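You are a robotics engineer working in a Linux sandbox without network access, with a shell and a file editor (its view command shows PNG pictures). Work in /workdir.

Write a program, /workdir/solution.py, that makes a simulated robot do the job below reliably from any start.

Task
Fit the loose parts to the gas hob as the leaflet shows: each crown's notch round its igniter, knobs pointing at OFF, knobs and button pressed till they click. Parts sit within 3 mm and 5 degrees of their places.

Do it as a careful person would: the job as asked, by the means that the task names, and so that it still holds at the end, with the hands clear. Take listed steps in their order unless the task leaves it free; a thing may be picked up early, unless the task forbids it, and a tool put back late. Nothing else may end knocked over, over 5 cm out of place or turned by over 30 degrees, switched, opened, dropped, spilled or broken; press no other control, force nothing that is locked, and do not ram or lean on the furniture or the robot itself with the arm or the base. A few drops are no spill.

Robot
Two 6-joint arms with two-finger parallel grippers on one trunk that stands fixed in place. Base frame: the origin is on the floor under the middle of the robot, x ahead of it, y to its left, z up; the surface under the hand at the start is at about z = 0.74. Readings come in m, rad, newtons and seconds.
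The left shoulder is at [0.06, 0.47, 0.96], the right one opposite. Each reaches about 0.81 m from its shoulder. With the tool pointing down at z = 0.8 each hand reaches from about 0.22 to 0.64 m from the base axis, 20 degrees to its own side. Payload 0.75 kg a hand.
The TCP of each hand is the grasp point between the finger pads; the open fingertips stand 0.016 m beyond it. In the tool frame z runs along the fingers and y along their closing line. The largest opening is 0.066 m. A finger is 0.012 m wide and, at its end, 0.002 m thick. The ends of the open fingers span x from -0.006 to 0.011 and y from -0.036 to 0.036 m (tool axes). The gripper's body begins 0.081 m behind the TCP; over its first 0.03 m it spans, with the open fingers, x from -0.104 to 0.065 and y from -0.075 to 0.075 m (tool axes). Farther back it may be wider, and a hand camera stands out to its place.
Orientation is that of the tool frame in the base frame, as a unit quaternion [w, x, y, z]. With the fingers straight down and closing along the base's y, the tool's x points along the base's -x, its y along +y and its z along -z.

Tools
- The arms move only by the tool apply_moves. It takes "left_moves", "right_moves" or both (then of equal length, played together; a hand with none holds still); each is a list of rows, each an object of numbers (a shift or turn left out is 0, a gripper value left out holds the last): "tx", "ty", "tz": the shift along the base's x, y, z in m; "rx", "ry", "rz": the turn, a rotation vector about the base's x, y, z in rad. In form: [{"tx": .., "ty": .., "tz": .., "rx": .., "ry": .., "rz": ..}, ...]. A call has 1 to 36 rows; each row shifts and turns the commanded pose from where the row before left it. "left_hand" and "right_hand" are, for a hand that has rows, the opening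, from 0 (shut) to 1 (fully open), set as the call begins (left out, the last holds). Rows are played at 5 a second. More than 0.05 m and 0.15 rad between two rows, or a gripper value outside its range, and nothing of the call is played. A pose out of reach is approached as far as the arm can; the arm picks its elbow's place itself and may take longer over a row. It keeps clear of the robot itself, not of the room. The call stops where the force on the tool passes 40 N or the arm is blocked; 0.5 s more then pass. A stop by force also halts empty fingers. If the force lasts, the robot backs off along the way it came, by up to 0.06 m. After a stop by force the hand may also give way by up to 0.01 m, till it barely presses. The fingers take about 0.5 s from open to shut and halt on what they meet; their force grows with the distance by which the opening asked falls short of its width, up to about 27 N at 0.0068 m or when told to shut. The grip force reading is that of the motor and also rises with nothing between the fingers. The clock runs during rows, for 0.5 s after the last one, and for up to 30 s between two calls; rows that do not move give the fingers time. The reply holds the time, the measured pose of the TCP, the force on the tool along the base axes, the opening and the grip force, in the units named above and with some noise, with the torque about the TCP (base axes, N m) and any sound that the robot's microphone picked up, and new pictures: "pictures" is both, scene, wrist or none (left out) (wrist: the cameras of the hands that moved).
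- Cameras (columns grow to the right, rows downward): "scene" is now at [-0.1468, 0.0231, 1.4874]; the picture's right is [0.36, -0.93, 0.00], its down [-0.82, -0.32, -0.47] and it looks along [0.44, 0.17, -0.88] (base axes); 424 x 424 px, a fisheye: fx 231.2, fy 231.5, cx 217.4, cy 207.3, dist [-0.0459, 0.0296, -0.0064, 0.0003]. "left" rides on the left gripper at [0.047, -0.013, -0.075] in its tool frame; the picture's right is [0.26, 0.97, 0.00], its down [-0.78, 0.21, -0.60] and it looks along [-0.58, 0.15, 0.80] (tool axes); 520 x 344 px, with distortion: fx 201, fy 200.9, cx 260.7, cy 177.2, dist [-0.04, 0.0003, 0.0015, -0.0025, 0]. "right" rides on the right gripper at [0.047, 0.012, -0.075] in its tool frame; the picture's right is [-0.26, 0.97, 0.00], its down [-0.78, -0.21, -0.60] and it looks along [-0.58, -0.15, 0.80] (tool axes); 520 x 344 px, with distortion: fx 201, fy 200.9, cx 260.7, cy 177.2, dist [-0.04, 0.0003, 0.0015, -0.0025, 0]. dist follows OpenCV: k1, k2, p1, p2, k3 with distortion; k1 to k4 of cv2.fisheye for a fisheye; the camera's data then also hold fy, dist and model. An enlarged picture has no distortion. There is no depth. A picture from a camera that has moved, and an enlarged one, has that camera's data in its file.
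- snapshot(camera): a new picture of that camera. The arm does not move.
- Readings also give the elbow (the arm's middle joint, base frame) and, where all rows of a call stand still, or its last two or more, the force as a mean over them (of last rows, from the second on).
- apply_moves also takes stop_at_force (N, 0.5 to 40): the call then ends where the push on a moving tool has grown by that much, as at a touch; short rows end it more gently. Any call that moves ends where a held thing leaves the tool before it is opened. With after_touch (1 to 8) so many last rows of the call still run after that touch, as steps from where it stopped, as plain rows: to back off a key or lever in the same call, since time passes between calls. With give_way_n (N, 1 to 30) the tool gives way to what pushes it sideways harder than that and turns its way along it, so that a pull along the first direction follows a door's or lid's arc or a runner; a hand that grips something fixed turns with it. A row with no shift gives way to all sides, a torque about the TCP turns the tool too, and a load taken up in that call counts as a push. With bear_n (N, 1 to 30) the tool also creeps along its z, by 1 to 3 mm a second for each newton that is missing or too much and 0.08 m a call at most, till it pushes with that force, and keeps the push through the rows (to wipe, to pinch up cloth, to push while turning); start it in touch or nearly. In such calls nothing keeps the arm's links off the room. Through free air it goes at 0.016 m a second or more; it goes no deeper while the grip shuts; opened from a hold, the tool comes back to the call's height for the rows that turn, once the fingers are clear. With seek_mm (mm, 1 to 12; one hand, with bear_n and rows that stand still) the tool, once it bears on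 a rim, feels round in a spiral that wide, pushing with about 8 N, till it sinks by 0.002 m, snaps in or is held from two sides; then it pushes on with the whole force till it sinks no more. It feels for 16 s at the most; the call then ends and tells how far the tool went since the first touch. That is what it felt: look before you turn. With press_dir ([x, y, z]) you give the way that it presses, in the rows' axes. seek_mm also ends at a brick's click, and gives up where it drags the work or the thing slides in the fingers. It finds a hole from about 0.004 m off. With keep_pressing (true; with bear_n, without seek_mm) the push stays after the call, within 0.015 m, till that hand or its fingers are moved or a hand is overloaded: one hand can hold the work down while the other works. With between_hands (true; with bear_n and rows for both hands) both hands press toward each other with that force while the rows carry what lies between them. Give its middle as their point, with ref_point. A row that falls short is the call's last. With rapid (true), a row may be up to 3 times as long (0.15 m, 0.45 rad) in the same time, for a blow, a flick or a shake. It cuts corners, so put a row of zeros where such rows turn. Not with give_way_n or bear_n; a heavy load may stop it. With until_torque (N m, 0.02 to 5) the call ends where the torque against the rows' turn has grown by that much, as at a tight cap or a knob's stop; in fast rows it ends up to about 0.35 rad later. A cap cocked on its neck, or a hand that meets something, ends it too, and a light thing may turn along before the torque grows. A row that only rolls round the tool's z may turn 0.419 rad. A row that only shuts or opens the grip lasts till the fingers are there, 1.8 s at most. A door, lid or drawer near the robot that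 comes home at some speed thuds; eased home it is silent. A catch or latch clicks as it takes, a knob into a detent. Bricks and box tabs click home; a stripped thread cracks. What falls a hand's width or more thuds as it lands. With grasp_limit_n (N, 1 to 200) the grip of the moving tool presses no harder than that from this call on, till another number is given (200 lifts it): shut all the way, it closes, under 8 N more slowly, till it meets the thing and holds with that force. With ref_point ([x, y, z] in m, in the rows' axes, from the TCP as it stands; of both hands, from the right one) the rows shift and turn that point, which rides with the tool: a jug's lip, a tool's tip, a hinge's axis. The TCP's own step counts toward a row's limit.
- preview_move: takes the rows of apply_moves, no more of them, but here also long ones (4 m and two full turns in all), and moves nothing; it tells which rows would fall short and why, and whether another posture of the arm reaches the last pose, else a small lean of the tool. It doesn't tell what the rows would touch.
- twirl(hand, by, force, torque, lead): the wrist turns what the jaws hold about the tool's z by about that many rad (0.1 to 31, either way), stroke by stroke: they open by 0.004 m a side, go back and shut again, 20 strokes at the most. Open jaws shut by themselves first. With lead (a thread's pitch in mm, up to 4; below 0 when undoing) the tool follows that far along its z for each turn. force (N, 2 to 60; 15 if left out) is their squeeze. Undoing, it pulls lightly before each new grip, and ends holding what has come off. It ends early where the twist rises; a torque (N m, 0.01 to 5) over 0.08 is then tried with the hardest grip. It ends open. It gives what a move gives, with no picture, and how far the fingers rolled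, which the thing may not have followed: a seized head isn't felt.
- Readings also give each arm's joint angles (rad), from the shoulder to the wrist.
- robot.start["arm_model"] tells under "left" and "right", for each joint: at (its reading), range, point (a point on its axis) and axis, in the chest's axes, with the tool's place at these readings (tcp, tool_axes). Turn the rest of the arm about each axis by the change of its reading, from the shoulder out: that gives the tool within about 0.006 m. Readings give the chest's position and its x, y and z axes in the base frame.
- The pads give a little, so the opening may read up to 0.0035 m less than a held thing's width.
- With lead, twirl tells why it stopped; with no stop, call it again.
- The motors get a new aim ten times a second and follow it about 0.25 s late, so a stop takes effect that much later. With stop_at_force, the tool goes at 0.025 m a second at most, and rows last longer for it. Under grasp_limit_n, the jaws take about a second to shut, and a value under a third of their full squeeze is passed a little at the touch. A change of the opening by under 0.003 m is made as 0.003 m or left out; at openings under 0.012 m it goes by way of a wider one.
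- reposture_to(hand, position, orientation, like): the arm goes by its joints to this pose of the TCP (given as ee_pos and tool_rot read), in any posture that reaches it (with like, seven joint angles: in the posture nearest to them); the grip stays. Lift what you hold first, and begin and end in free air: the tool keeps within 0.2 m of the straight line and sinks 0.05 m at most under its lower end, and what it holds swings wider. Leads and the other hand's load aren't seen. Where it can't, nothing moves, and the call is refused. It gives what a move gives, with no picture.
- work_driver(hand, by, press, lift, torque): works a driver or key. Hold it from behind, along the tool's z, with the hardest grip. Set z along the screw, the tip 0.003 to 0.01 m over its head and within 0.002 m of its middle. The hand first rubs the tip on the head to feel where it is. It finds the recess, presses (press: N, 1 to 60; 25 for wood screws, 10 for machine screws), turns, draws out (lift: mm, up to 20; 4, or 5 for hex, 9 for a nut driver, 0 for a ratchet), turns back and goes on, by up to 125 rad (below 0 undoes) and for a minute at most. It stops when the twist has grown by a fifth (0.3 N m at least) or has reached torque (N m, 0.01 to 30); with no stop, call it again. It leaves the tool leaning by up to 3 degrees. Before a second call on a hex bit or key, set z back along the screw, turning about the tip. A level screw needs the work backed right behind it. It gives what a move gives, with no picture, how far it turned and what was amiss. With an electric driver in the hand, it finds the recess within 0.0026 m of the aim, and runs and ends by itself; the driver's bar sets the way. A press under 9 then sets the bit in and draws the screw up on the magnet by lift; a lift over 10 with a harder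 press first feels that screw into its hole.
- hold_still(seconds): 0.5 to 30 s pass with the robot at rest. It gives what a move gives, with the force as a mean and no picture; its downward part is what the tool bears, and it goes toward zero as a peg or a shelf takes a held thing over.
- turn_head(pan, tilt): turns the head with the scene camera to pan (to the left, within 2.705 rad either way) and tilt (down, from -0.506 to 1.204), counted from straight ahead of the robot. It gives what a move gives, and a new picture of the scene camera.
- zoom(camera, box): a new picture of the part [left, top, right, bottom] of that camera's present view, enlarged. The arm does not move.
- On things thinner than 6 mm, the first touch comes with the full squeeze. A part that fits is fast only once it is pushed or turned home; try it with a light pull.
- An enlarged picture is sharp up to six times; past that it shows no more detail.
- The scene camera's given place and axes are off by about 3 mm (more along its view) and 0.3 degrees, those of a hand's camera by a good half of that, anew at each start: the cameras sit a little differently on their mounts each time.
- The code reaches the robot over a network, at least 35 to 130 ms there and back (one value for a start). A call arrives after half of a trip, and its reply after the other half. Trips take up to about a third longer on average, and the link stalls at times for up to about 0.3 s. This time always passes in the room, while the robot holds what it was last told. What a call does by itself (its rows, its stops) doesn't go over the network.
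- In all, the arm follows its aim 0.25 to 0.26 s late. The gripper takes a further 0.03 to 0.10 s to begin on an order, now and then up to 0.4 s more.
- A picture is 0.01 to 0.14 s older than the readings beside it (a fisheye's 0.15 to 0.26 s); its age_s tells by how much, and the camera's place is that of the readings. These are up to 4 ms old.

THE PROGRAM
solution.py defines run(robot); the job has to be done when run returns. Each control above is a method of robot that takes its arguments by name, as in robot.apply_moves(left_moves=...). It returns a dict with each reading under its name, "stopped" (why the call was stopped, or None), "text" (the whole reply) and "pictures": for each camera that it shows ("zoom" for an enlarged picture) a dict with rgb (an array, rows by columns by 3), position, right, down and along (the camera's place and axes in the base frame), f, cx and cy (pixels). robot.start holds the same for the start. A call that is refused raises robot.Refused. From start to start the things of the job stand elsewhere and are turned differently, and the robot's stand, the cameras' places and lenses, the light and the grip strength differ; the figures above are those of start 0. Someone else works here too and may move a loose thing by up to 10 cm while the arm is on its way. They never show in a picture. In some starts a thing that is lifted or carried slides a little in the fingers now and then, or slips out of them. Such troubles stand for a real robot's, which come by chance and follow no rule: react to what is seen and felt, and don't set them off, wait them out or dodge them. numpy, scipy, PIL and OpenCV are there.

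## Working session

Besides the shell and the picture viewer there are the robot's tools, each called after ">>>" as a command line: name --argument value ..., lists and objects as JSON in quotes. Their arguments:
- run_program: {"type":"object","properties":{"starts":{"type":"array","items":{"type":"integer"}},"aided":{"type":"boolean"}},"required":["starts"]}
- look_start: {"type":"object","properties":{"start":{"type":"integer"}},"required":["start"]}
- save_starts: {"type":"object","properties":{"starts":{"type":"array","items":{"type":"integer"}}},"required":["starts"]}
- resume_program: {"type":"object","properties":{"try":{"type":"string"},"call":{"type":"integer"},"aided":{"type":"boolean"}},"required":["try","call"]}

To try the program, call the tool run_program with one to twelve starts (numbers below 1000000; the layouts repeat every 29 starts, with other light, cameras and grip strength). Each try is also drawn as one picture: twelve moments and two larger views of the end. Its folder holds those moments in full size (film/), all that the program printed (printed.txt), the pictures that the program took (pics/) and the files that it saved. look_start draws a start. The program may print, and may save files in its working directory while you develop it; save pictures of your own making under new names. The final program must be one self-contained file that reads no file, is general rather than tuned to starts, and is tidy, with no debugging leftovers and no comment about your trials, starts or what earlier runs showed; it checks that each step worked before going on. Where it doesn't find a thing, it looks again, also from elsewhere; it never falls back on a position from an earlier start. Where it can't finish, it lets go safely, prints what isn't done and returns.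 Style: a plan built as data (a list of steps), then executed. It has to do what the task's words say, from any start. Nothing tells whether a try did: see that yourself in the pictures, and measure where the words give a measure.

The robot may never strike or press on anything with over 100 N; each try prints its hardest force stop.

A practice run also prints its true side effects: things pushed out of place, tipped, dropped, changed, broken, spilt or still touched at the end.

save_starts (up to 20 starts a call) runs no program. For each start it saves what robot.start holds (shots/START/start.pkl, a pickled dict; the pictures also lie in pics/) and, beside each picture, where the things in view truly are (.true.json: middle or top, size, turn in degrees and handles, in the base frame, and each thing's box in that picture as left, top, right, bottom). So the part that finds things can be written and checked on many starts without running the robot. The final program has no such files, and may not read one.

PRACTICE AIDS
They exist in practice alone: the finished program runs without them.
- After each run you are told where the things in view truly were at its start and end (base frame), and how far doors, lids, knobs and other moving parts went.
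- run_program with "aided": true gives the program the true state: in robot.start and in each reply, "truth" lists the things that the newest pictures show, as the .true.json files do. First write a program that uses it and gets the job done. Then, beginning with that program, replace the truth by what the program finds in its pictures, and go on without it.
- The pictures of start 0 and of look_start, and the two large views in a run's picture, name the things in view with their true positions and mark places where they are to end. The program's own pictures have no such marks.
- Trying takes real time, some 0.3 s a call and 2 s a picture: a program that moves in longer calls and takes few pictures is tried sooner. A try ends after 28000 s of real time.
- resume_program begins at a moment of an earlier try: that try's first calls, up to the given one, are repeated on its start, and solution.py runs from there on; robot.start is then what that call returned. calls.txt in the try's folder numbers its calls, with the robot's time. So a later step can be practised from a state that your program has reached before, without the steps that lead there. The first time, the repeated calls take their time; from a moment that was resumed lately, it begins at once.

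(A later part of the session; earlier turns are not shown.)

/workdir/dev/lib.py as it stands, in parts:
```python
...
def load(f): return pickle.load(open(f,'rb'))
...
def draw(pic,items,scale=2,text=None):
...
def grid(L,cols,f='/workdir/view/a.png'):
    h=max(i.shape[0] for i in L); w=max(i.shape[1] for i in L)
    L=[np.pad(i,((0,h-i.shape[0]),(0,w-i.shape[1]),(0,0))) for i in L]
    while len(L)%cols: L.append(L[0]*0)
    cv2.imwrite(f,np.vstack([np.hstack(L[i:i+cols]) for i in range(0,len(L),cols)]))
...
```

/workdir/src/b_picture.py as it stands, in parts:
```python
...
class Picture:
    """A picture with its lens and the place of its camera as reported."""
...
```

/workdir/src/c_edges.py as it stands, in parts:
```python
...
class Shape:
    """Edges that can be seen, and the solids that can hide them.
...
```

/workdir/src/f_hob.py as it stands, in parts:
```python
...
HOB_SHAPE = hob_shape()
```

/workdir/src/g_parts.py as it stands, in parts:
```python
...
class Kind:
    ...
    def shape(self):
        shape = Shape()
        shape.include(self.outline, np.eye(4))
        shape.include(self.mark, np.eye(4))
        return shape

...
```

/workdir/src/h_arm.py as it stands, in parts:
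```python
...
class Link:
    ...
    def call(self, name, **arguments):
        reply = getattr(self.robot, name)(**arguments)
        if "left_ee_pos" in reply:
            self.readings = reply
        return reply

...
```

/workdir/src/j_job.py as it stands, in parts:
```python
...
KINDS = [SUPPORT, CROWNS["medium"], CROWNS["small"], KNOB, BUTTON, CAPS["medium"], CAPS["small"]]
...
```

```bash
cd /workdir && git add -A >/dev/null 2>&1; git commit -qm "job skeleton" ; sed -n 1,110p runs/015_start13/log.txt | cut -c1-190
```

```text
   1   cross left [0.27 0.47 1.08] miss [-0.8 1.5 4.5 -0.7 -0.3 -0.0]
   2   cross right [ 0.27 -0.47  1.08] miss [0.0 -1.8 3.9 0.5 -0.1 -0.1]
   4   fit 4 hob m0.86 n491 [-2.8 -4.3 2.0 -0.2 -0.1 0.1] 
   5    fit 5 medium crown m0.79 n179 [-1.3 -0.4 3.0 -0.7 -0.2 138.0] mark 0.78 ok
   5    fit 5 medium crown m0.66 n102 [1.5 3.3 0.1 0.3 0.0 91.0] mark 0.58 ok
   5    fit 5 small crown m0.73 n121 [-0.9 -0.2 1.1 -0.4 -0.1 166.0] mark 0.60 ok
   5    fit 5 small crown m0.57 n94 [0.5 1.7 -0.4 0.1 0.1 158.7] mark 0.56 ok
   5    fit 5 knob m0.82 n102 [0.6 1.2 -0.6 0.0 0.1 -54.1] mark 1.00 ok
   5    fit 5 knob m0.65 n57 [0.3 -0.4 0.1 -0.0 0.1 126.1] mark 1.00 ok
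   5    fit 5 spark button m0.67 n42 [0.3 1.0 -0.1 -0.0 -0.0 0.0] mark 0.00 ok
   5    fit 5 spark button m0.49 n31 [-0.5 0.9 -0.3 -0.0 -0.0 -0.0] mark 0.00 ok
   5    fit 5 medium cap m0.51 n59 [0.5 -0.9 -0.1 -0.0 0.1 -0.0] mark 0.00 ok
   5    fit 5 medium cap m0.56 n44 [0.8 0.5 0.6 -0.1 -0.1 0.0] mark 0.00 ok
   5    fit 5 small cap m0.83 n74 [0.5 0.6 -0.9 0.0 0.3 0.0] mark 0.00 ok
   5    fit 5 small cap m0.56 n51 [-0.2 0.8 0.1 -0.1 -0.1 0.0] mark 0.00 ok
   5    fit 5 small cap m0.54 n29 [1.1 -2.2 0.9 0.0 -0.0 -0.0] mark 0.00 ok
   6    fit 6 medium crown m0.76 n163 [-1.3 -0.4 1.4 -0.5 -0.3 85.5] mark 0.70 ok
   6    fit 6 knob m0.51 n64 [-1.0 0.7 -0.7 0.1 0.0 -76.4] mark 0.89 ok
   6    fit 6 medium cap m0.53 n60 [3.4 1.2 1.8 0.1 -0.0 -0.0] mark 0.00 ok
   6    fit 6 medium cap m0.52 n59 [-0.4 0.6 -0.4 -0.1 -0.0 -0.0] mark 0.00 ok
   8    fit 8 knob m0.79 n99 [1.0 0.5 -0.4 0.1 -0.0 127.8] mark 1.00 ok
   8    fit 8 knob m0.82 n104 [0.1 -0.0 -0.7 0.0 0.0 -79.4] mark 1.00 ok
   8    fit 8 knob m0.51 n64 [0.2 0.1 0.1 -0.0 0.1 -69.0] mark 0.90 ok
   8    fit 8 medium cap m0.78 n89 [1.3 -0.9 -0.2 0.1 0.4 0.0] mark 0.00 ok
  11    fit 11 pan support m0.71 n335 [-0.8 -0.4 3.2 0.3 -0.0 -39.2] mark 0.68 ok
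  11    fit 11 pan support m0.52 n249 [0.3 0.4 0.8 -0.6 0.2 -2.1] mark 0.65 ok
  12    fit 12 pan support m0.68 n321 [2.2 -5.9 2.1 0.2 -0.1 -33.1] mark 0.67 ok
  14    fit 14 pan support m0.82 n388 [1.4 0.2 5.1 0.0 0.2 -1.7] mark 0.74 ok
  15   cross right [ 0.314 -0.016  1.02 ] miss [-1.5 1.8 -11.3 -0.4 0.7 0.1]
  16   fit 16 hob m0.72 n355 [-20.0 10.9 -5.4 -0.5 0.3 3.7] 
  17   cross right [ 0.314 -0.016  0.93 ] miss [-2.5 -2.1 -5.3 -0.8 0.9 0.0]
  18   fit 18 hob m0.76 n227 [1.1 -0.4 0.2 0.0 0.2 -0.2] 
  19   cross right [0.353 0.054 0.93 ] miss [-0.4 -3.9 -9.8 -1.4 0.6 -0.2]
  20   fit 20 hob m0.73 n255 [2.3 -1.1 1.3 -0.2 -0.2 0.0] 
  21   cross right [ 0.27 -0.47  1.08] miss [-0.5 4.4 9.5 0.4 -1.7 -0.4]
  22   cross left [0.348 0.352 1.02 ] miss [-0.4 1.3 -1.9 0.1 0.3 0.3]
  23   fit 23 hob m0.80 n351 [-3.0 -1.7 2.0 -2.5 1.6 2.7] 
  24   cross left [0.348 0.352 0.93 ] miss [1.0 -0.0 0.7 0.8 -0.3 -0.1]
  25   fit 25 hob m0.85 n284 [0.2 -0.3 -0.2 -0.2 0.1 -0.1] 
  26   cross left [0.422 0.322 0.93 ] miss [-0.1 -1.1 -1.0 -0.0 0.7 0.3]
  27   fit 27 hob m0.83 n377 [0.1 1.0 0.3 0.0 -0.0 0.1] 
  27  hob [0.4872 0.2957 0.783 ] 0.10 leaflet [0.712 0.107 0.613] [array([ 0.019, -0.   ,  0.002, -0.054, -0.01 , -0.018, -0.004, -0.006, -0.003]), array([ 0.01 ,  0.002,  0.002, -0.003, -0.
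  27  part medium crown [-143.9 -316.9 -43.0 0.0 0.0 138.0] True
  27  part small crown [-25.9 -307.4 -43.0 0.0 0.0 166.0] True
  27  part knob [18.6 -476.4 -43.0 0.0 0.0 -54.1] True
  27  part spark button [-11.7 -416.6 -43.0 0.0 0.0 0.0] True
  27  part small cap [-132.6 -427.5 -43.0 0.0 0.0 0.0] True
  27  part medium crown [68.2 -324.5 -43.0 0.0 0.0 85.5] True
  27  part medium cap [181.7 -450.3 -43.0 0.0 0.0 -0.0] True
  27  part knob [-65.1 -507.4 -43.0 0.0 0.0 127.8] True
  27  part knob [-183.7 -505.3 -43.0 0.0 0.0 -79.4] True
  27  part knob [-1.0 -470.7 -43.0 0.0 0.0 -69.0] True
  27  part medium cap [-45.8 -614.4 -43.0 0.0 0.0 0.0] True
  27  part pan support [-115.1 351.3 -43.0 0.0 0.0 -39.2] True
  27  part pan support [74.8 339.1 -43.0 0.0 0.0 -33.1] True
  27  part pan support [-57.1 544.1 -43.0 0.0 0.0 -1.7] True
  27  STEP front crown
  27   LEG left small crown from [-25.9 -307.4 -43.0 0.0 0.0 166.0] to [-88.0 60.0 0.0 -0.0 -0.0 -179.9] final cost 1.3 tilt 16 q [ 0.83  1.04  0.86  0.12  0.98 -0.19]
  28    cross left [ 0.455 -0.001  0.833] miss [-6.3 -1.5 -9.4 0.4 0.8 -0.4]
  29    fit 29 small crown m0.78 n127 [2.3 1.2 0.0 -0.2 -0.2 -6.2] mark 0.68 ok
  33    settle True [0.5 0.7 -0.4 0.0 -0.3 0.4] F [ 17. -17.  -5.] n 4
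  34    fit 34 small crown m0.74 n118 [0.2 -0.1 -0.5 -0.1 -0.1 6.5] mark 0.61 ok
  40    settle True [0.5 0.5 -1.9 0.1 -0.2 -0.2] F [ 6. -8. -6.] n 6
  41    line  [0.7 1.0 4.0 -0.3 -0.4 0.2] F [-10.  10.   4.] n 1
  42    settle True [0.5 1.0 1.2 0.1 -0.0 0.1] F [-10.  12.   4.] n 1
  43    grip 0.0 -> 42.9 [1.6 -1.3 -0.1 -0.3 -0.2 0.2]
  44    line  [-0.6 0.3 -3.6 0.3 0.3 0.1] F [ 2. -4. -7.] n 1
  45   cross left [0.402 0.355 0.853] miss [0.5 -5.6 19.8 -1.1 -0.9 -0.3]
  46   fit 46 small crown m0.42 n54 [1.0 0.2 0.4 -0.4 1.5 0.2] 
  46   fit 46 small crown m0.62 n78 [2.8 -0.2 -0.2 -1.8 -2.4 -1.6] 
  47   fit 47 hob m0.80 n329 [0.0 0.2 0.3 -0.1 0.1 -0.0] 
  49   settle True [-1.5 1.1 -0.3 0.2 0.3 0.2] F [-6.  1.  2.] n 2
  50   fit 50 small crown m0.64 n81 [-0.0 0.0 0.0 0.0 0.0 -0.0] 
  51   fit 51 hob m0.76 n172 [-0.1 -0.1 0.1 -0.0 0.1 0.0] 
  52   settle True [0.1 0.3 -0.7 0.0 -0.0 -0.1] F [-6.  0.  3.] n 1
  53   line  [2.8 -0.4 6.2 -0.1 -0.6 -0.4] F [-3.  2. 16.] n 1
  54   line  [0.2 -0.1 -0.5 0.0 -0.0 -0.1] F [-1.  0.  5.] n 1
  55   grip 56.0 -> 55.9 [-0.0 0.5 0.3 0.4 -0.0 -0.1]
  56   line  [1.6 0.2 -1.6 -0.2 0.1 0.5] F [ 1.  0. -7.] n 1
  57    cross left [0.4   0.359 0.886] miss [1.5 -0.4 1.4 -0.2 -0.4 -0.1]
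  59    fit 59 small crown m0.79 n147 [-0.3 0.9 2.6 -0.4 -0.5 -2.2] 
  59    fit 58 hob m0.79 n310 [0.0 -0.0 -0.1 -0.0 0.0 -0.0] 
  59   CHECK front crown True [-0.5 0.9 2.7 -0.4 -0.5 -2.2]
  59  END front crown True 80s
  59  STEP rear left crown
  59   LEG left medium crown from [-143.9 -316.9 -43.0 0.0 0.0 138.0] to [88.0 145.0 0.0 -0.0 -0.0 -179.9] final cost 0.3 tilt 8 q [1.02 0.89 1.14 0.05 0.98 0.06]
  60    cross left [ 0.341 -0.018  0.834] miss [0.9 2.8 -2.7 0.8 -0.5 -0.2]
  61    fit 61 medium crown m0.88 n200 [2.4 1.3 -0.3 -0.2 -0.1 -1.7] mark 0.75 ok
  65    settle True [-1.0 0.9 -1.1 0.3 -0.0 -0.4] F [ 1. -2. -6.] n 4
  66    fit 66 medium crown m0.85 n181 [-0.2 -0.3 -0.5 -0.4 -0.2 0.2] mark 0.81 ok
  69    settle True [0.0 -0.8 0.9 -0.3 -0.3 -0.2] F [-5.  7.  2.] n 3
  70    line  [-0.9 0.5 -0.0 0.5 0.2 0.0] F [-6.  9.  3.] n 1
  70    settle True [-0.9 0.5 -0.0 0.5 0.2 0.0] F [-6.  9.  3.] n 0
  71    grip 0.0 -> 57.0 [0.1 -0.9 -0.0 -0.1 0.1 0.1]
  72    line  [-0.0 0.8 -4.2 0.3 0.2 0.1] F [ 2. -2. -8.] n 1
  73   cross left [0.577 0.439 0.852] miss [-1.8 -7.1 4.1 -0.8 -0.3 0.0]
  74   fit 74 medium crown m0.74 n127 [1.0 -1.1 -0.5 0.1 -0.2 -0.1] 
  75   fit 75 hob m0.87 n73 [0.6 -1.2 0.7 -0.2 -0.0 -0.1] 
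  77   settle True [0.4 -0.3 1.0 -0.1 -0.1 -0.3] F [-11.  -0.   3.] n 2
  78   fit 78 medium crown m0.79 n136 [0.1 -0.0 -0.0 -0.1 -0.2 0.1] 
  79   fit 79 hob m0.80 n78 [-0.1 -0.2 -0.0 -0.0 0.0 0.0] 
  85   settle False [1.0 -0.0 1.0 -0.1 0.1 0.0] F [13. -1. -2.] n 6
  86   line  [-1.4 -0.3 2.6 -0.2 -0.4 -0.0] F [ 0.  1. 13.] n 1
  87   line  [-0.1 -0.0 0.0 -0.0 -0.1 -0.0] F [10. -1.  8.] n 1
  88   grip 66.0 -> 65.9 [-2.4 0.0 -2.2 -0.1 0.4 -0.0]
  89   line  [-0.6 0.1 -2.1 0.1 -0.0 0.1] F [ 1.  0. -6.] n 1
  90    cross left [0.568 0.441 0.88 ] miss [2.0 -1.1 0.4 -0.1 0.0 -0.1]
  92    fit 92 medium crown m0.76 n179 [-0.8 0.2 2.2 -0.1 -0.4 -0.2] 
  92    fit 91 hob m0.85 n156 [0.1 0.1 -0.0 0.0 0.0 0.0] 
  92   CHECK rear left crown True [-0.8 0.1 2.1 -0.2 -0.5 -0.3]bash: git: command not found
```

```bash
cd /workdir && cat > dev/vf.py <<'EOF'
"""vf.py run call[:k] ... -> view/a.png with the fits drawn (green fit, red expected)"""
exec(open('/workdir/dev/lib.py').read())
def records(run):
    f=open(f'/workdir/runs/{run}/fits.pkl','rb'); L=[]
    while True:
        try: L.append(pickle.load(f))
        except Exception: return L
def picture_of(run,d):
    p=Picture.__new__(Picture); p.__dict__.update(d); p._blurred={}
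    p.rgb=cv2.imread(f'/workdir/runs/{run}/pics/{d["number"]:03d}_{d["name"]}.png')[:,:,::-1].copy()
    p.hidden=np.unpackbits(d['hidden'])[:p.rgb.shape[0]*p.rgb.shape[1]].reshape(p.rgb.shape[:2])>0
    return p
def shape_of(r):
    if r['shape']=='hob': return HOB_SHAPE
    if r['shape']=='other':
        s=Shape(); s.rows=r['rows']; s.solids=r['solids']; return s
    return [k for k in KINDS if k.name==r['shape']][0].shape
if __name__=='__main__':
    args=sys.argv[1:]; scale=1; cols=3; L=[]; run=None; raw=False
    for a in args:
        if a[0]=='x': scale=float(a[1:]); continue
        if a[0]=='c': cols=int(a[1:]); continue
        if a=='raw': raw=not raw; continue
        if 'start' in a: run=a; R=records(run); continue
        n,_,k=a.partition(':'); M=[r for r in R if r['pics'][0]['number']==int(n)]
        if not M:
            L.append(cv2.resize(cv2.imread(glob.glob(f'/workdir/runs/{run}/pics/{int(n):03d}_*.png')[0]),None,fx=scale,fy=scale)); continue
        items=[M[int(k)]] if k else M
        p=picture_of(run,items[0]['pics'][0])
        L.append(draw(p,[] if raw else [(shape_of(r),r['place'],(0,255,0)) for r in items],scale,'%s %s m%.2f %s'%(n,items[-1]['shape'],items[-1]['matched'],items[-1]['note'])))
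    grid(L,min(cols,len(L)))
EOF
for s in 13 2 9; do echo == $s; grep -E "CHECK|press|STOP|TEXT" runs/015_start$s/log.txt | cut -c1-330 | uniq -f1 | head -24; done; grep -hE " NO" runs/015_start13/log.txt | head -5;  grep -hE " NO" runs/015_start2/log.txt | awk '{print $3,$4,$5,$6,$7,$(NF-1)}' | awk 'NR%4==1' | tr '\n' ';'
```

```text
== 13
  59   CHECK front crown True [-0.5 0.9 2.7 -0.4 -0.5 -2.2]
  92   CHECK rear left crown True [-0.8 0.1 2.1 -0.2 -0.5 -0.3]
 130   CHECK rear right crown True [-1.4 -0.2 2.0 0.3 -0.6 -0.6]
 185   CHECK front cap True [0.8 0.5 0.6 -0.3 -0.3 60.0]
 234   CHECK rear left cap True [-0.2 1.9 0.7 -0.2 -0.6 150.0]
 249      TEXT right hand out of reach, approached as far as the arm can: row 2 (row 2: joint 2 at its end (1 is at the shoulder); short by 0.004 m and 0.0 rad)
 294   CHECK rear right cap True [0.8 -0.1 1.1 -0.4 0.2 105.0]
 319   CHECK front pan support True [1.1 -0.9 2.8 0.3 0.3 180.0]
 355   CHECK rear left pan support True [-1.3 -0.1 3.3 0.1 0.4 179.7]
 453    TEXT heard: snap
 453   press [2.1 3.5 -6.0 1.2 -0.6 0.1] [ -8. -15.  27.] -0.29, 0.39, 0.14] | right_grip_width: 0.0326 | right_finger_force: 28.4 | right_joint angles: [1.1, 0.951, 0.0, 0.965, -0.026, 0.78, -0.014] | right_elbow: [0.1868, -0.2221, 1.0858] | right joints allow a turn about the tool's z of: [2.967, -2.967] | chest position: [-0.
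 459   CHECK right knob True [-0.6 -1.6 2.9 -0.3 -0.0 -0.0]
 506    TEXT heard: snap
 506   press [1.8 -1.9 -7.3 -0.4 -0.3 0.9] [-7.  7. 29.] que: [0.03, -0.07, 0.03] | right_grip_width: 0.0481 | right_finger_force: 0.1 | right_joint angles: [0.065, -0.473, 0.0, 1.887, -0.003, 1.707, -0.003] | right_elbow: [-0.024, -0.4749, 1.2539] | left joints allow a turn about the tool's z of: [2.793, -3.142] | chest positio
 512   CHECK middle knob True [0.2 0.2 1.5 -0.2 -0.2 -1.4]
 557    TEXT heard: snap
 557   press [0.8 -1.5 -7.8 -0.1 -0.3 -1.2] [-7.  6. 29.] ue: [-0.02, 0.03, -0.01] | right_grip_width: 0.0477 | right_finger_force: 0.1 | right_joint angles: [0.014, -0.471, 0.0, 1.887, 0.047, 1.728, -0.045] | right_elbow: [-0.0231, -0.4709, 1.2539] | left joints allow a turn about the tool's z of: [2.618, -3.316] | chest positi
 563   CHECK left knob True [0.4 0.5 1.6 -0.1 -0.2 0.0]
 617   press [1.6 -1.4 -9.0 -0.4 -0.6 -0.2] [-4.  4. 28.] _ft_torque: [-0.03, -0.03, -0.02] | right_grip_width: 0.0296 | right_finger_force: 0.0 | right_joint angles: [0.049, -0.48, 0.0, 1.885, 0.007, 1.716, -0.01] | right_elbow: [-0.026, -0.474, 1.2539] | left joints allow a turn about the tool's z of: [2.967, -2.967] | chest p
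 623   CHECK spark button True [0.5 0.8 2.9 0.8 0.8 30.0]
== 2
  56   CHECK front crown True [-0.8 -0.4 3.2 -0.2 -0.1 -1.0]
  87   CHECK rear left crown True [0.5 0.0 2.7 -0.3 0.1 0.1]
 118   CHECK rear right crown True [-1.0 0.6 2.7 -0.5 0.1 -0.4]
 308   CHECK front pan support True [0.5 0.2 2.6 -0.1 -0.1 -89.8]
 337   CHECK rear left pan support True [0.0 -0.8 2.7 -0.0 0.1 -0.3]
 451   press [0.2 0.0 -0.5 -0.2 -0.0 0.3] [-3.  7. 26.] 1] | right_ft_torque: [-0.02, -0.01, -0.03] | right_grip_width: 0.0659 | right_finger_force: 0.1 | right_joint angles: [0.093, -0.473, 0.0, 1.876, -0.063, 1.728, 0.033] | right_elbow: [-0.023, -0.478, 1.254] | left joints allow a turn about the tool's z of: [3.665, -2.269] 
 457   CHECK right knob True [-0.1 0.6 1.8 0.3 -0.5 2.5]
 507   press [0.1 -0.4 -0.3 -0.0 -0.2 0.1] [-6.  6. 32.] ft_torque: [0.03, -0.04, 0.03] | right_grip_width: 0.0477 | right_finger_force: 0.1 | right_joint angles: [0.106, -0.457, 0.0, 1.894, -0.082, 1.71, 0.045] | right_elbow: [-0.0181, -0.478, 1.2559] | left joints allow a turn about the tool's z of: [1.571, -4.363] | chest pos
 513   CHECK middle knob True [1.4 -2.1 2.0 1.8 1.3 -0.0]
 557    TEXT heard: snap
 557   press [0.1 0.6 -8.3 0.4 -0.0 0.5] [-2.  1. 19.] .04, -0.04, -0.06] | right_grip_width: 0.0477 | right_finger_force: 0.1 | right_joint angles: [0.059, -0.457, 0.0, 1.895, -0.023, 1.714, 0.009] | right_elbow: [-0.019, -0.475, 1.2551] | left joints allow a turn about the tool's z of: [2.618, -3.316] | chest position: [-0.000
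 563   CHECK left knob True [0.5 0.8 0.7 0.1 -0.5 -5.1]
== 9
 817   CHECK rear left crown True [0.2 -1.0 2.5 -0.4 0.3 0.2]
 845   CHECK rear right crown True [0.2 0.6 2.3 -0.2 0.1 -1.6]
 886   CHECK front cap True [-1.2 -0.3 0.1 0.5 -0.4 -150.0]
 917    STOPPED apply_moves stopped in row 22 (left hand): the held thing left the tool; the commanded pose is now the measured one
 982   CHECK rear left cap True [0.3 2.9 4.3 -0.0 0.5 120.0]
1919   CHECK front pan support True [0.8 -0.5 2.3 -0.1 0.2 180.0]
1963   CHECK rear left pan support True [1.7 -1.8 8.7 -0.3 -0.1 -90.8]
2053   CHECK rear right pan support True [-0.1 -0.0 2.9 -0.1 0.4 179.7]
2074    TEXT heard: snap
2074   press [0.7 -0.8 -4.2 -0.2 -0.3 -0.3] [-4.  6. 28.]  [-0.01, 0.0, -0.02] | right_grip_width: 0.066 | right_finger_force: 0.1 | right_joint angles: [0.021, -0.463, 0.0, 1.932, -0.026, 1.703, -0.026] | right_elbow: [-0.0202, -0.4719, 1.2553] | left joints allow a turn about the tool's z of: [3.491, -2.618] | chest position: 
2076    STOPPED apply_moves stopped in row 1 (left hand): the force on the tool passed its limit at 48 N (the readings are from after the stop); the commanded pose is now the measured one
2080   CHECK right knob True [0.2 0.1 1.2 0.0 -0.3 0.1]
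2109    TEXT heard: snap
2109   press [-0.1 -0.6 -7.1 -0.2 -0.3 1.5] [-5.  4. 28.]  | right_finger_force: 0.0 | right_joint angles: [0.021, -0.463, 0.0, 1.932, -0.026, 1.703, -0.026] | right_elbow: [-0.0202, -0.4719, 1.2553] | left joints allow a turn about the tool's z of: [2.269, -3.665] | chest position: [-0.0003, -0.0002, 0.9601] | chest axes: [[1.0
2115   CHECK middle knob True [-0.4 0.3 1.7 -0.4 -0.5 -0.4]
2159    TEXT heard: snap
2159   press [1.5 -1.5 -7.2 -0.5 -0.3 0.9] [-4.  5. 29.] 5 | right_finger_force: 0.2 | right_joint angles: [0.038, -0.499, 0.0, 1.909, -0.016, 1.693, -0.012] | right_elbow: [-0.0311, -0.473, 1.2519] | left joints allow a turn about the tool's z of: [2.618, -3.316] | chest position: [-0.0003, -0.0002, 0.9601] | chest axes: [[1.0,
2165   CHECK left knob True [-0.0 0.1 1.1 -0.0 -0.3 -1.0]
2209    TEXT heard: snap
2209   press [0.6 -0.8 -6.2 -0.7 -0.3 -0.1] [-5.  5. 26.] : 0.0297 | right_finger_force: 0.1 | right_joint angles: [0.031, -0.476, 0.0, 1.897, -0.037, 1.712, -0.028] | right_elbow: [-0.025, -0.4729, 1.2538] | left joints allow a turn about the tool's z of: [2.967, -2.967] | chest position: [-0.0004, -0.0001, 0.9601] | chest axes
2215   CHECK spark button True [0.1 0.1 1.6 0.4 0.3 90.0]
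  95    fit 95 medium crown m0.07 n15 [1.3 1.9 0.0 0.1 0.1 48.6] mark 0.68 NO
 325    fit 325 pan support m0.76 n140 [1.1 0.0 0.1 0.1 -0.2 -1.0] mark 0.37 NO
 361    fit 361 pan support m0.69 n133 [0.1 0.5 -0.5 -0.0 -0.1 -1.0] mark 0.38 NO
 367    fit 367 pan support m0.67 n133 [0.4 0.3 -1.4 -0.1 -0.1 -1.0] mark 0.38 NO
 373    fit 373 pan support m0.68 n135 [-0.1 0.1 -1.4 -0.1 -0.1 -1.0] mark 0.38 NO
144 small cap m0.34 n32 0.00;160 small cap m0.45 n43 0.00;176 small cap m0.46 n44 0.00;218 medium cap m0.38 n47 0.00;234 medium cap m0.38 n47 0.00;250 medium cap m0.38 n47 0.00;266 medium cap m0.39 n48 0.00;343 pan support m0.72 n142 0.38;381 pan support m0.70 n138 0.38;416 pan support m0.72 n145 0.38;604 spark button m0.43 n27 0.00;629 spark button m0.44 n28 0.00;
```

```bash
cd /workdir && sed -n '/STEP right knob/,/END middle knob/p' runs/015_start13/log.txt | grep -E "fit|LEG|grip|line" | cut -c1-150 | head -50; grep -E "^ *207[0-9]" runs/015_start9/log.txt | cut -c1-160
```

```text
 426   LEG right knob from [-1.0 -470.7 -43.0 0.0 0.0 -69.0] to [-138.0 -195.0 2.5 0.0 0.0 0.1] final cost 1.7 tilt 24 q [ 0.72  0.74  1.56 -0.55  0.6
 429    fit 429 knob m0.23 n22 [1.3 -0.6 0.1 -0.1 0.0 20.0] mark 0.37 NO
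 430   LEG right knob from [18.6 -476.4 -43.0 0.0 0.0 -54.1] to [-138.0 -195.0 2.5 0.0 0.0 0.1] final cost 1.7 tilt 24 q [ 0.65  0.73  1.58 -0.45  0.5
 432    fit 432 knob m0.83 n102 [1.9 -0.1 -0.1 -0.1 0.3 -0.6] mark 1.00 ok
 437    fit 437 knob m0.85 n104 [-0.1 -0.2 0.1 -0.0 0.3 0.1] mark 1.00 ok
 439    line  [-0.2 -0.8 -0.4 -0.2 0.2 -0.0] F [-7. -6.  4.] n 1
 440    grip 0.0 -> 34.8 [1.6 0.0 -0.0 -0.0 -0.2 -0.3]
 441    line  [0.3 -0.3 -3.0 -0.3 -0.1 0.3] F [ 6.  4. -8.] n 1
 443   fit 443 knob m0.70 n73 [1.2 0.5 0.6 -0.4 0.6 -0.8] 
 444   fit 444 hob m0.48 n68 [0.6 -0.3 0.4 0.0 0.0 -0.1] 
 449   fit 449 knob m0.74 n77 [0.1 0.0 -0.0 -0.0 -0.2 -0.3] 
 450   fit 450 hob m0.67 n34 [0.2 0.1 0.1 -0.0 0.0 0.0] 
 452   line  [0.5 -0.7 6.5 0.3 -0.1 0.2] F [-3. -5.  8.] n 1
 453   press [2.1 3.5 -6.0 1.2 -0.6 0.1] [ -8. -15.  27.] -0.29, 0.39, 0.14] | right_grip_width: 0.0326 | right_finger_force: 28.4 | right_joint angle
 454   line  [0.0 0.0 0.0 0.0 0.0 0.0] F [ -7. -15.  26.] n 1
 455   grip 48.0 -> 48.5 [5.8 0.0 0.4 0.7 -0.3 -0.7]
 456   line  [-4.8 -6.4 -30.2 -2.1 1.3 0.1] F [ 6. 11. -3.] n 1
 459    fit 459 knob m0.58 n71 [-1.1 -1.2 3.6 -0.1 0.1 0.1] 
 459    fit 458 hob m0.65 n105 [-0.8 0.7 1.0 0.2 0.1 0.1] 
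 459   LEG right knob from [-183.7 -505.3 -43.0 0.0 0.0 -79.4] to [-180.5 -295.3 -43.0 0.0 0.0 -30.0] relay cost 1.9 tilt -0 q [0.81 0.47 2.04 0.01 0.
 461    fit 461 knob m0.97 n117 [0.5 -1.4 1.1 -0.0 -0.1 -1.7] mark 1.00 ok
 463    fit 463 knob m0.96 n116 [0.2 0.3 0.1 0.0 -0.1 -0.3] mark 1.00 ok
 469    line  [0.6 -0.4 1.2 -0.1 0.0 0.3] F [-4. -4.  4.] n 1
 470    grip 0.0 -> 34.8 [0.9 0.5 -0.5 0.3 -0.2 0.1]
 471    line  [0.1 -0.8 -3.0 -0.3 0.2 -0.0] F [ 0.  0. -7.] n 1
 473   fit 473 knob m0.77 n71 [0.9 1.1 0.9 0.1 0.1 0.1] 
 477   line  [0.1 -1.1 2.7 -0.0 -0.0 -0.1] F [-5. -8.  4.] n 1
 478   line  [0.1 0.1 0.0 0.1 0.1 -0.0] F [-1. -0.  3.] n 1
 479   grip 48.0 -> 48.1 [0.1 0.2 -0.1 0.1 -0.1 0.0]
 480   line  [-0.2 -0.3 -1.0 -0.0 -0.0 -0.0] F [ 2.  4. -7.] n 1
 480   LEG left knob from [-180.5 -295.3 -43.0 0.0 0.0 -30.0] to [-138.0 -140.0 2.5 0.0 0.0 0.1] final cost 0.2 tilt -0 q [ 1.06  0.87  1.21  0.05  1.
 483    fit 483 knob m0.92 n112 [0.1 0.7 -1.0 -0.2 -0.2 4.8] mark 1.00 ok
 487    fit 487 knob m0.92 n110 [-0.1 0.1 -0.5 -0.1 -0.2 0.1] mark 1.00 ok
 489    line  [0.4 -2.2 3.9 -0.4 -0.1 -0.3] F [-3.  3.  3.] n 1
 492    grip 0.0 -> 34.4 [1.3 -0.4 0.7 0.2 -0.3 0.0]
 493    line  [-0.2 -0.1 -1.7 0.1 0.2 0.2] F [ 1. -3. -6.] n 1
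 495   fit 495 knob m0.83 n84 [1.3 -0.8 -0.1 0.0 -0.1 0.1] 
 496   fit 496 hob m0.67 n36 [0.1 0.8 0.6 0.0 -0.1 0.1] 
 499   fit 499 knob m0.84 n82 [0.1 -0.0 -0.1 -0.0 -0.2 0.1] 
 500   fit 500 hob m0.80 n49 [0.2 0.2 0.4 -0.1 -0.1 0.1] 
 505   line  [-0.7 0.3 4.7 -0.1 -0.0 -0.1] F [-3.  4. 11.] n 1
 506   press [1.8 -1.9 -7.3 -0.4 -0.3 0.9] [-7.  7. 29.] que: [0.03, -0.07, 0.03] | right_grip_width: 0.0481 | right_finger_force: 0.1 | right_joint a
 507   line  [0.0 0.0 0.0 0.0 0.0 0.0] F [-7.  8. 29.] n 1
 508   grip 48.0 -> 47.4 [-5.1 -3.1 -0.2 0.0 0.1 0.3]
 509   line  [-2.3 7.4 -20.4 1.1 1.4 -1.1] F [ 1. -1. -7.] n 1
 512    fit 512 knob m0.91 n110 [0.2 0.7 1.8 -0.1 -0.3 -1.5] 
 512    fit 511 hob m0.80 n104 [0.3 0.2 0.6 0.0 -0.1 -0.1] 
2072   settle True [0.4 -0.5 0.2 0.1 0.1 0.0] F [ 6. -8. -3.] n 3
2073   line  [1.9 0.0 3.2 -0.6 -0.4 0.3] F [ 0. -0.  6.] n 1
2074    TEXT heard: snap
2074   press [0.7 -0.8 -4.2 -0.2 -0.3 -0.3] [-4.  6. 28.]  [-0.01, 0.0, -0.02] | right_grip_width: 0.066 | right_finger_force: 0.1 | right_joint angles: [0.021,
2075   line  [0.0 0.0 0.0 0.0 0.0 0.0] F [-6.  9. 27.] n 1
2076    STOPPED apply_moves stopped in row 1 (left hand): the force on the tool passed its limit at 48 N (the readings are from after the stop); the commanded p
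2076   grip 48.0 -> 48.4 [-2.3 -2.7 -1.9 -0.0 -0.0 -0.3]
2077   line  [-0.2 4.5 -4.2 0.5 0.5 0.3] F [-0. -1. -7.] n 1
2078    cross left [0.309 0.157 0.865] miss [1.7 -1.5 0.7 0.2 0.1 0.3]
```

```bash
cd /workdir && python3 dev/vf.py 015_start2 144 160 218 234 325 604 c3
```

```text
[ WARN:0@0.392] global loadsave.cpp:275 findDecoder imread_('/workdir/runs/015_start2/pics/144_zoom.png'): can't open/read file: check file path/integrity
Traceback (most recent call last):
  File "/workdir/dev/vf.py", line 29, in <module>
    p=picture_of(run,items[0]['pics'][0])
  File "/workdir/dev/vf.py", line 10, in picture_of
    p.rgb=cv2.imread(f'/workdir/runs/{run}/pics/{d["number"]:03d}_{d["name"]}.png')[:,:,::-1].copy()
          ~~~~~~~~~~~~~~~~~~~~~~~~~~~~~~~~~~~~~~~~~~~~~~~~~~~~~~~~~~~~~~~~~~~~~~~~~^^^^^^^^^^
TypeError: 'NoneType' object is not subscriptable
```

View /workdir/view/a.png

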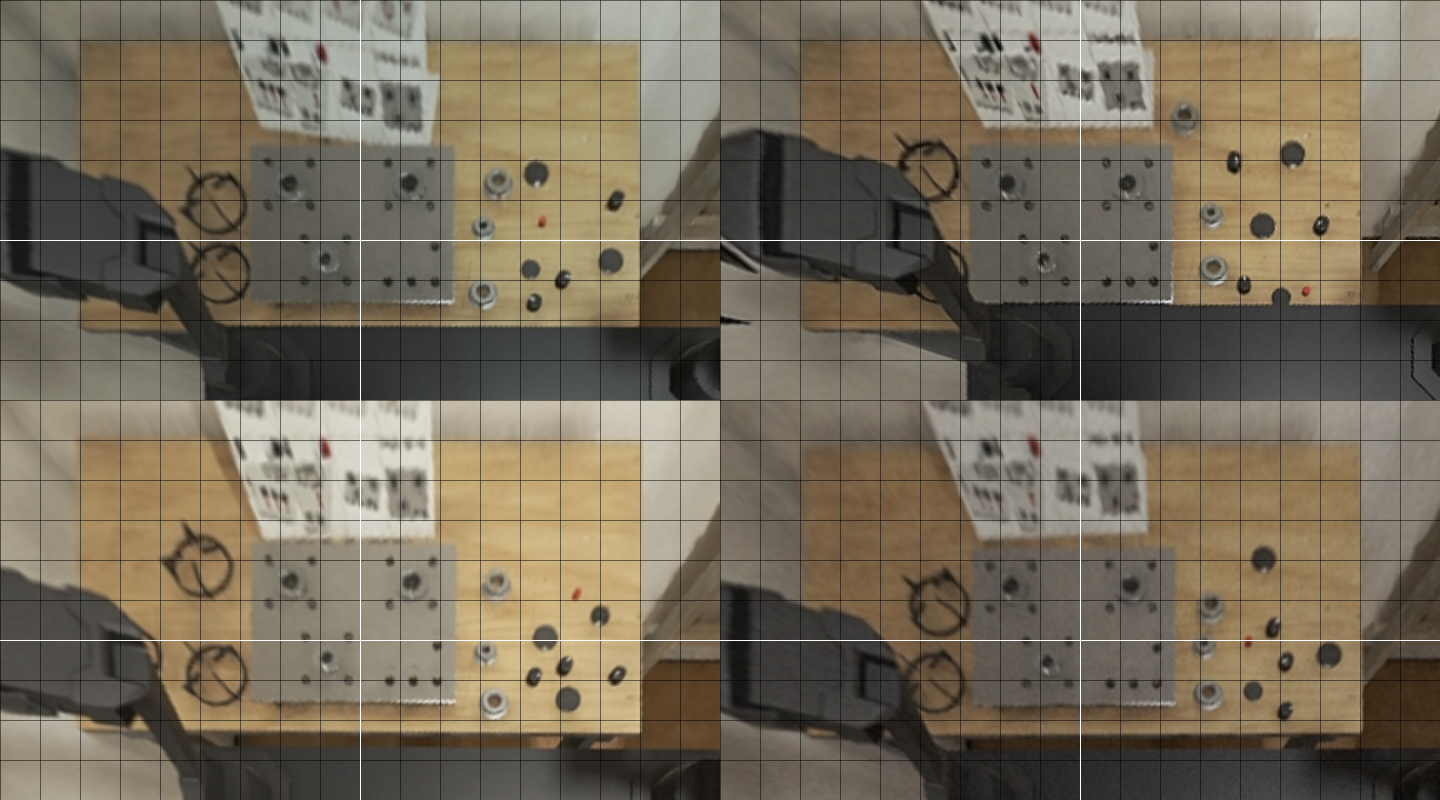

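```bash
cd /workdir && ls runs/015_start2/pics | grep png | tr '\n' ' ' | cut -c1-900; echo; ls runs/015_start2/pics | grep -c png; ls runs/015_start2/pics | grep png | tail -5; grep -cE "zoom|snapshot" runs/015_start2/calls.txt; du -sh runs/015*; df -h /workdir | tail -1
```

```text
000_left.png 000_right.png 000_scene.png 004_scene.png 005_zoom.png 006_zoom.png 007_zoom.png 008_zoom.png 009_zoom.png 010_zoom.png 012_zoom.png 013_zoom.png 014_zoom.png 015_zoom.png 016_zoom.png 019_right.png 021_right.png 024_right.png 028_left.png 030_left.png 033_left.png 036_zoom.png 040_zoom.png 053_zoom.png 054_left.png 057_zoom.png 058_left.png 067_left.png 068_zoom.png 071_zoom.png 074_zoom.png 083_zoom.png 084_left.png 088_zoom.png 089_left.png 103_left.png 104_zoom.png 107_zoom.png 109_zoom.png 111_zoom.png 121_zoom.png 122_left.png 124_zoom.png 125_left.png 138_left.png 139_zoom.png 143_zoom.png 147_zoom.png 156_zoom.png 169_zoom.png 172_left.png 174_zoom.png 176_left.png 179_zoom.png 181_left.png 183_zoom.png 186_left.png 188_zoom.png 190_left.png 193_zoom.png 195_left.png 197_zoom.png 200_left.png 202_zoom.png 204_left.png 206_zoom.png 209_left.png 212_zoom.png 218_zoom.p

209
686_left.png
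688_zoom.png
691_left.png
693_zoom.png
695_left.png
205
49M	runs/015_start13
58M	runs/015_start2
192M	runs/015_start9
/dev/vda        252G  2.5G   79G   4% /
```

```bash
cd /workdir && python3 - <<'EOF'
p='dev/vf.py'; s=open(p).read()
s=s.replace('''def picture_of''','''import functools
@functools.cache
def files_of(run):
    calls=[l.split() for l in open(f'/workdir/runs/{run}/calls.txt')]
    N=[int(c[0]) for c in calls if c[3] in('zoom','snapshot','turn_head')]
    F=sorted((f for f in glob.glob(f'/workdir/runs/{run}/pics/*.png') if not os.path.basename(f).startswith('000')),key=lambda f:int(os.path.basename(f).split('_')[0]))
    return dict(zip(N,F))
def picture_of''')
s=s.replace('''cv2.imread(f'/workdir/runs/{run}/pics/{d["number"]:03d}_{d["name"]}.png')''','''cv2.imread(files_of(run)[d["number"]])''')
s=s.replace('''glob.glob(f'/workdir/runs/{run}/pics/{int(n):03d}_*.png')[0]''','files_of(run)[int(n)]')
open(p,'w').write(s)
EOF
python3 dev/vf.py 015_start2 144 160 218 234 325 604 c3
```

```text
Traceback (most recent call last):
  File "/workdir/dev/vf.py", line 34, in <module>
    L.append(cv2.resize(cv2.imread(files_of(run)[int(n)]),None,fx=scale,fy=scale)); continue
                                   ~~~~~~~~~~~~~^^^^^^^^
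KeyError: 325
```

View /workdir/view/a.png

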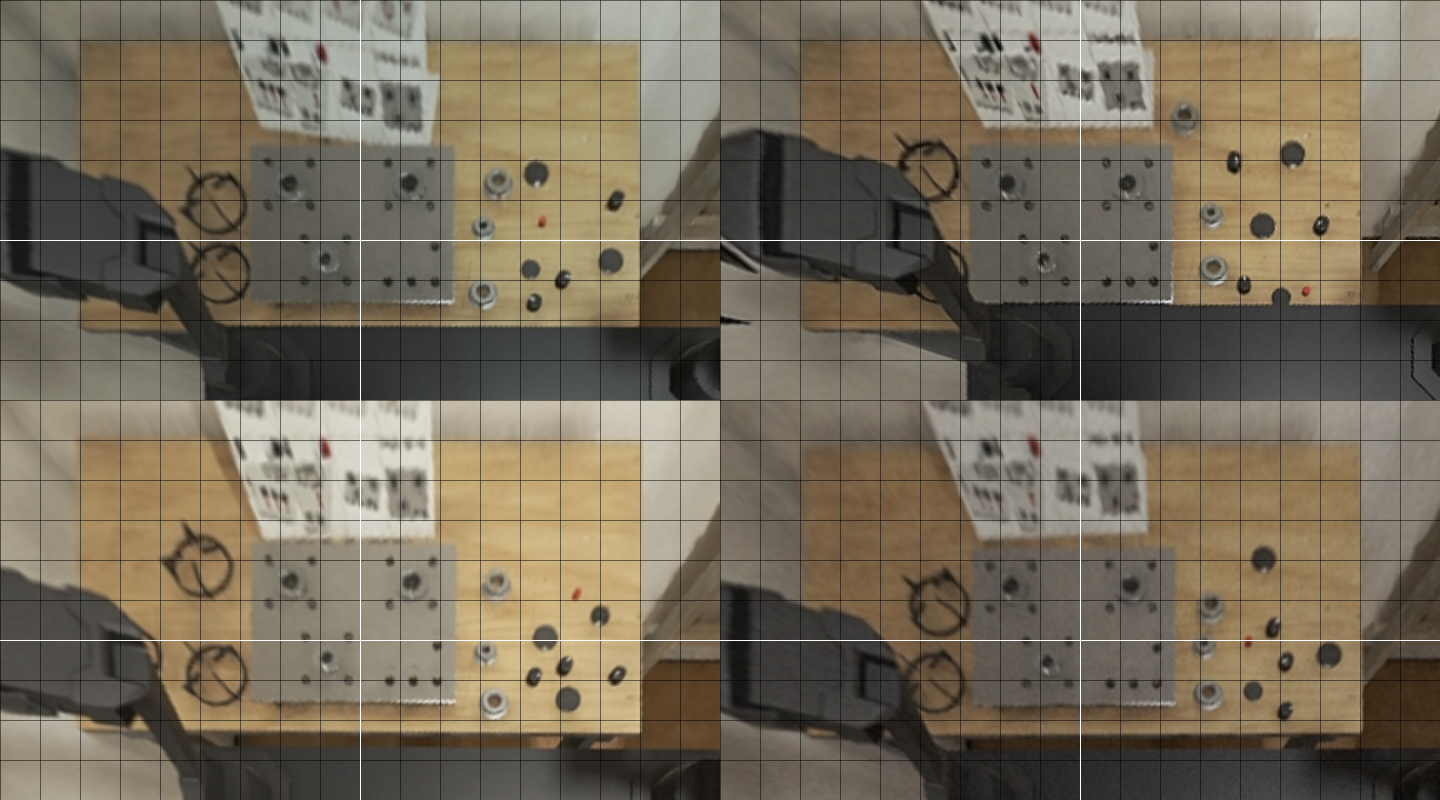

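```bash
cd /workdir && python3 dev/vf.py 015_start2 144 218 343 604 raw 015_start13 449 459 c3 && echo ok
```

```text
ok
```

View /workdir/view/a.png

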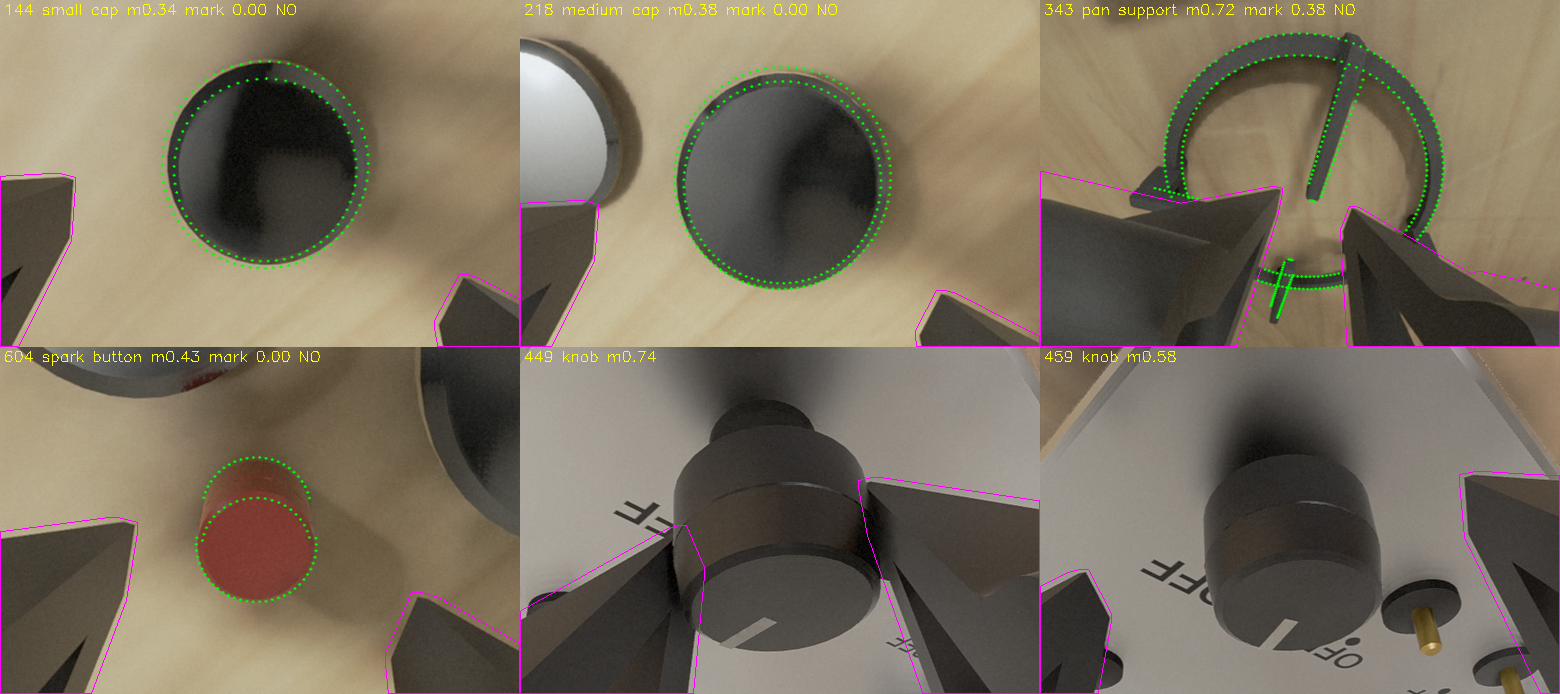

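```bash
cd /workdir && cat dev/bundle.py; python3 dev/vf.py raw 015_start13 319 185 294 623 130 015_start2 513 c3
```

```text
def bundle(views,fn,par,free,reaches=(4,3,2,2,1.5,1.5),verbose=True,psig=3.0):
    """views: dicts pics,key,arg ; places[key]=dict(place,expected,cov). par in mm."""
    views,places=views
    keys=list(places); n=len(free); N=n+6*len(keys); p0=dict(par)
    for reach in reaches:
        E=[]
        cache={}
        for v in views:
            a=v.get('arg')
            if a not in cache:
                sh=fn(par,a); base=sh.rows.copy(); D=[]
                for f in free:
                    q=dict(par); q[f]+=1e-5; r=fn(q,a).rows
                    D.append((r[:,:3]-base[:,:3])/1e-5 if len(r)==len(base) else base[:,:3]*0)
                sh.rows=np.c_[base,np.arange(len(base))]; cache[a]=sh,np.array(D).reshape(n,len(base),3)
            sh,D=cache[a]; pl=places[v['key']]['place']; k=keys.index(v['key'])
            for pic in v['pics']:
                rows=visible_edges(pic,sh,pl)
                if len(rows)==0: continue
                J,miss,w,_=edge_equations(pic,sh,pl,reach)
                idx=rows[:,14].astype(int)
                G=np.einsum('fij,ij->if',D[:,idx]@pl[:3,:3].T,J[:,:3])
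                E.append((np.r_[np.arange(n),n+6*k+np.arange(6)],np.c_[G,J],miss,w,v))
        x=np.zeros(N)
        for scale in (reach/2,reach/3,reach/4):
            H=np.zeros((N,N)); g=np.zeros(N)
            for i,f in enumerate(free): H[i,i]=1/psig**2; g[i]=-(par[f]-p0[f])/psig**2
            for k,key in enumerate(keys):
                P=places[key]; S=np.linalg.inv(P['cov']); s=slice(n+6*k,n+6*k+6); H[s,s]+=S; g[s]-=S@gap(P['expected'],P['place'])
            for ix,J,miss,w,v in E:
                t=w/(1+((miss-J@x[ix])/scale)**2)**2/(3*scale)**2
                H[np.ix_(ix,ix)]+=J.T@(t[:,None]*J); g[ix]+=J.T@(t*miss)
            x=np.linalg.solve(H,g)
        for i,f in enumerate(free): par[f]+=x[i]
        for k,key in enumerate(keys): places[key]['place']=nudged(places[key]['place'],x[n+6*k:n+6*k+6])
    C=np.linalg.inv(H)
    m=np.concatenate([np.abs(e[2])[e[3]>.3] for e in E])
    if verbose: print(' '.join('%s=%.2f(%.2f)'%(f,par[f],np.sqrt(C[i,i])) for i,f in enumerate(free)),'| median miss %.2f, <1px %.2f'%(np.median(m),np.mean(m<1)))
    return par
```

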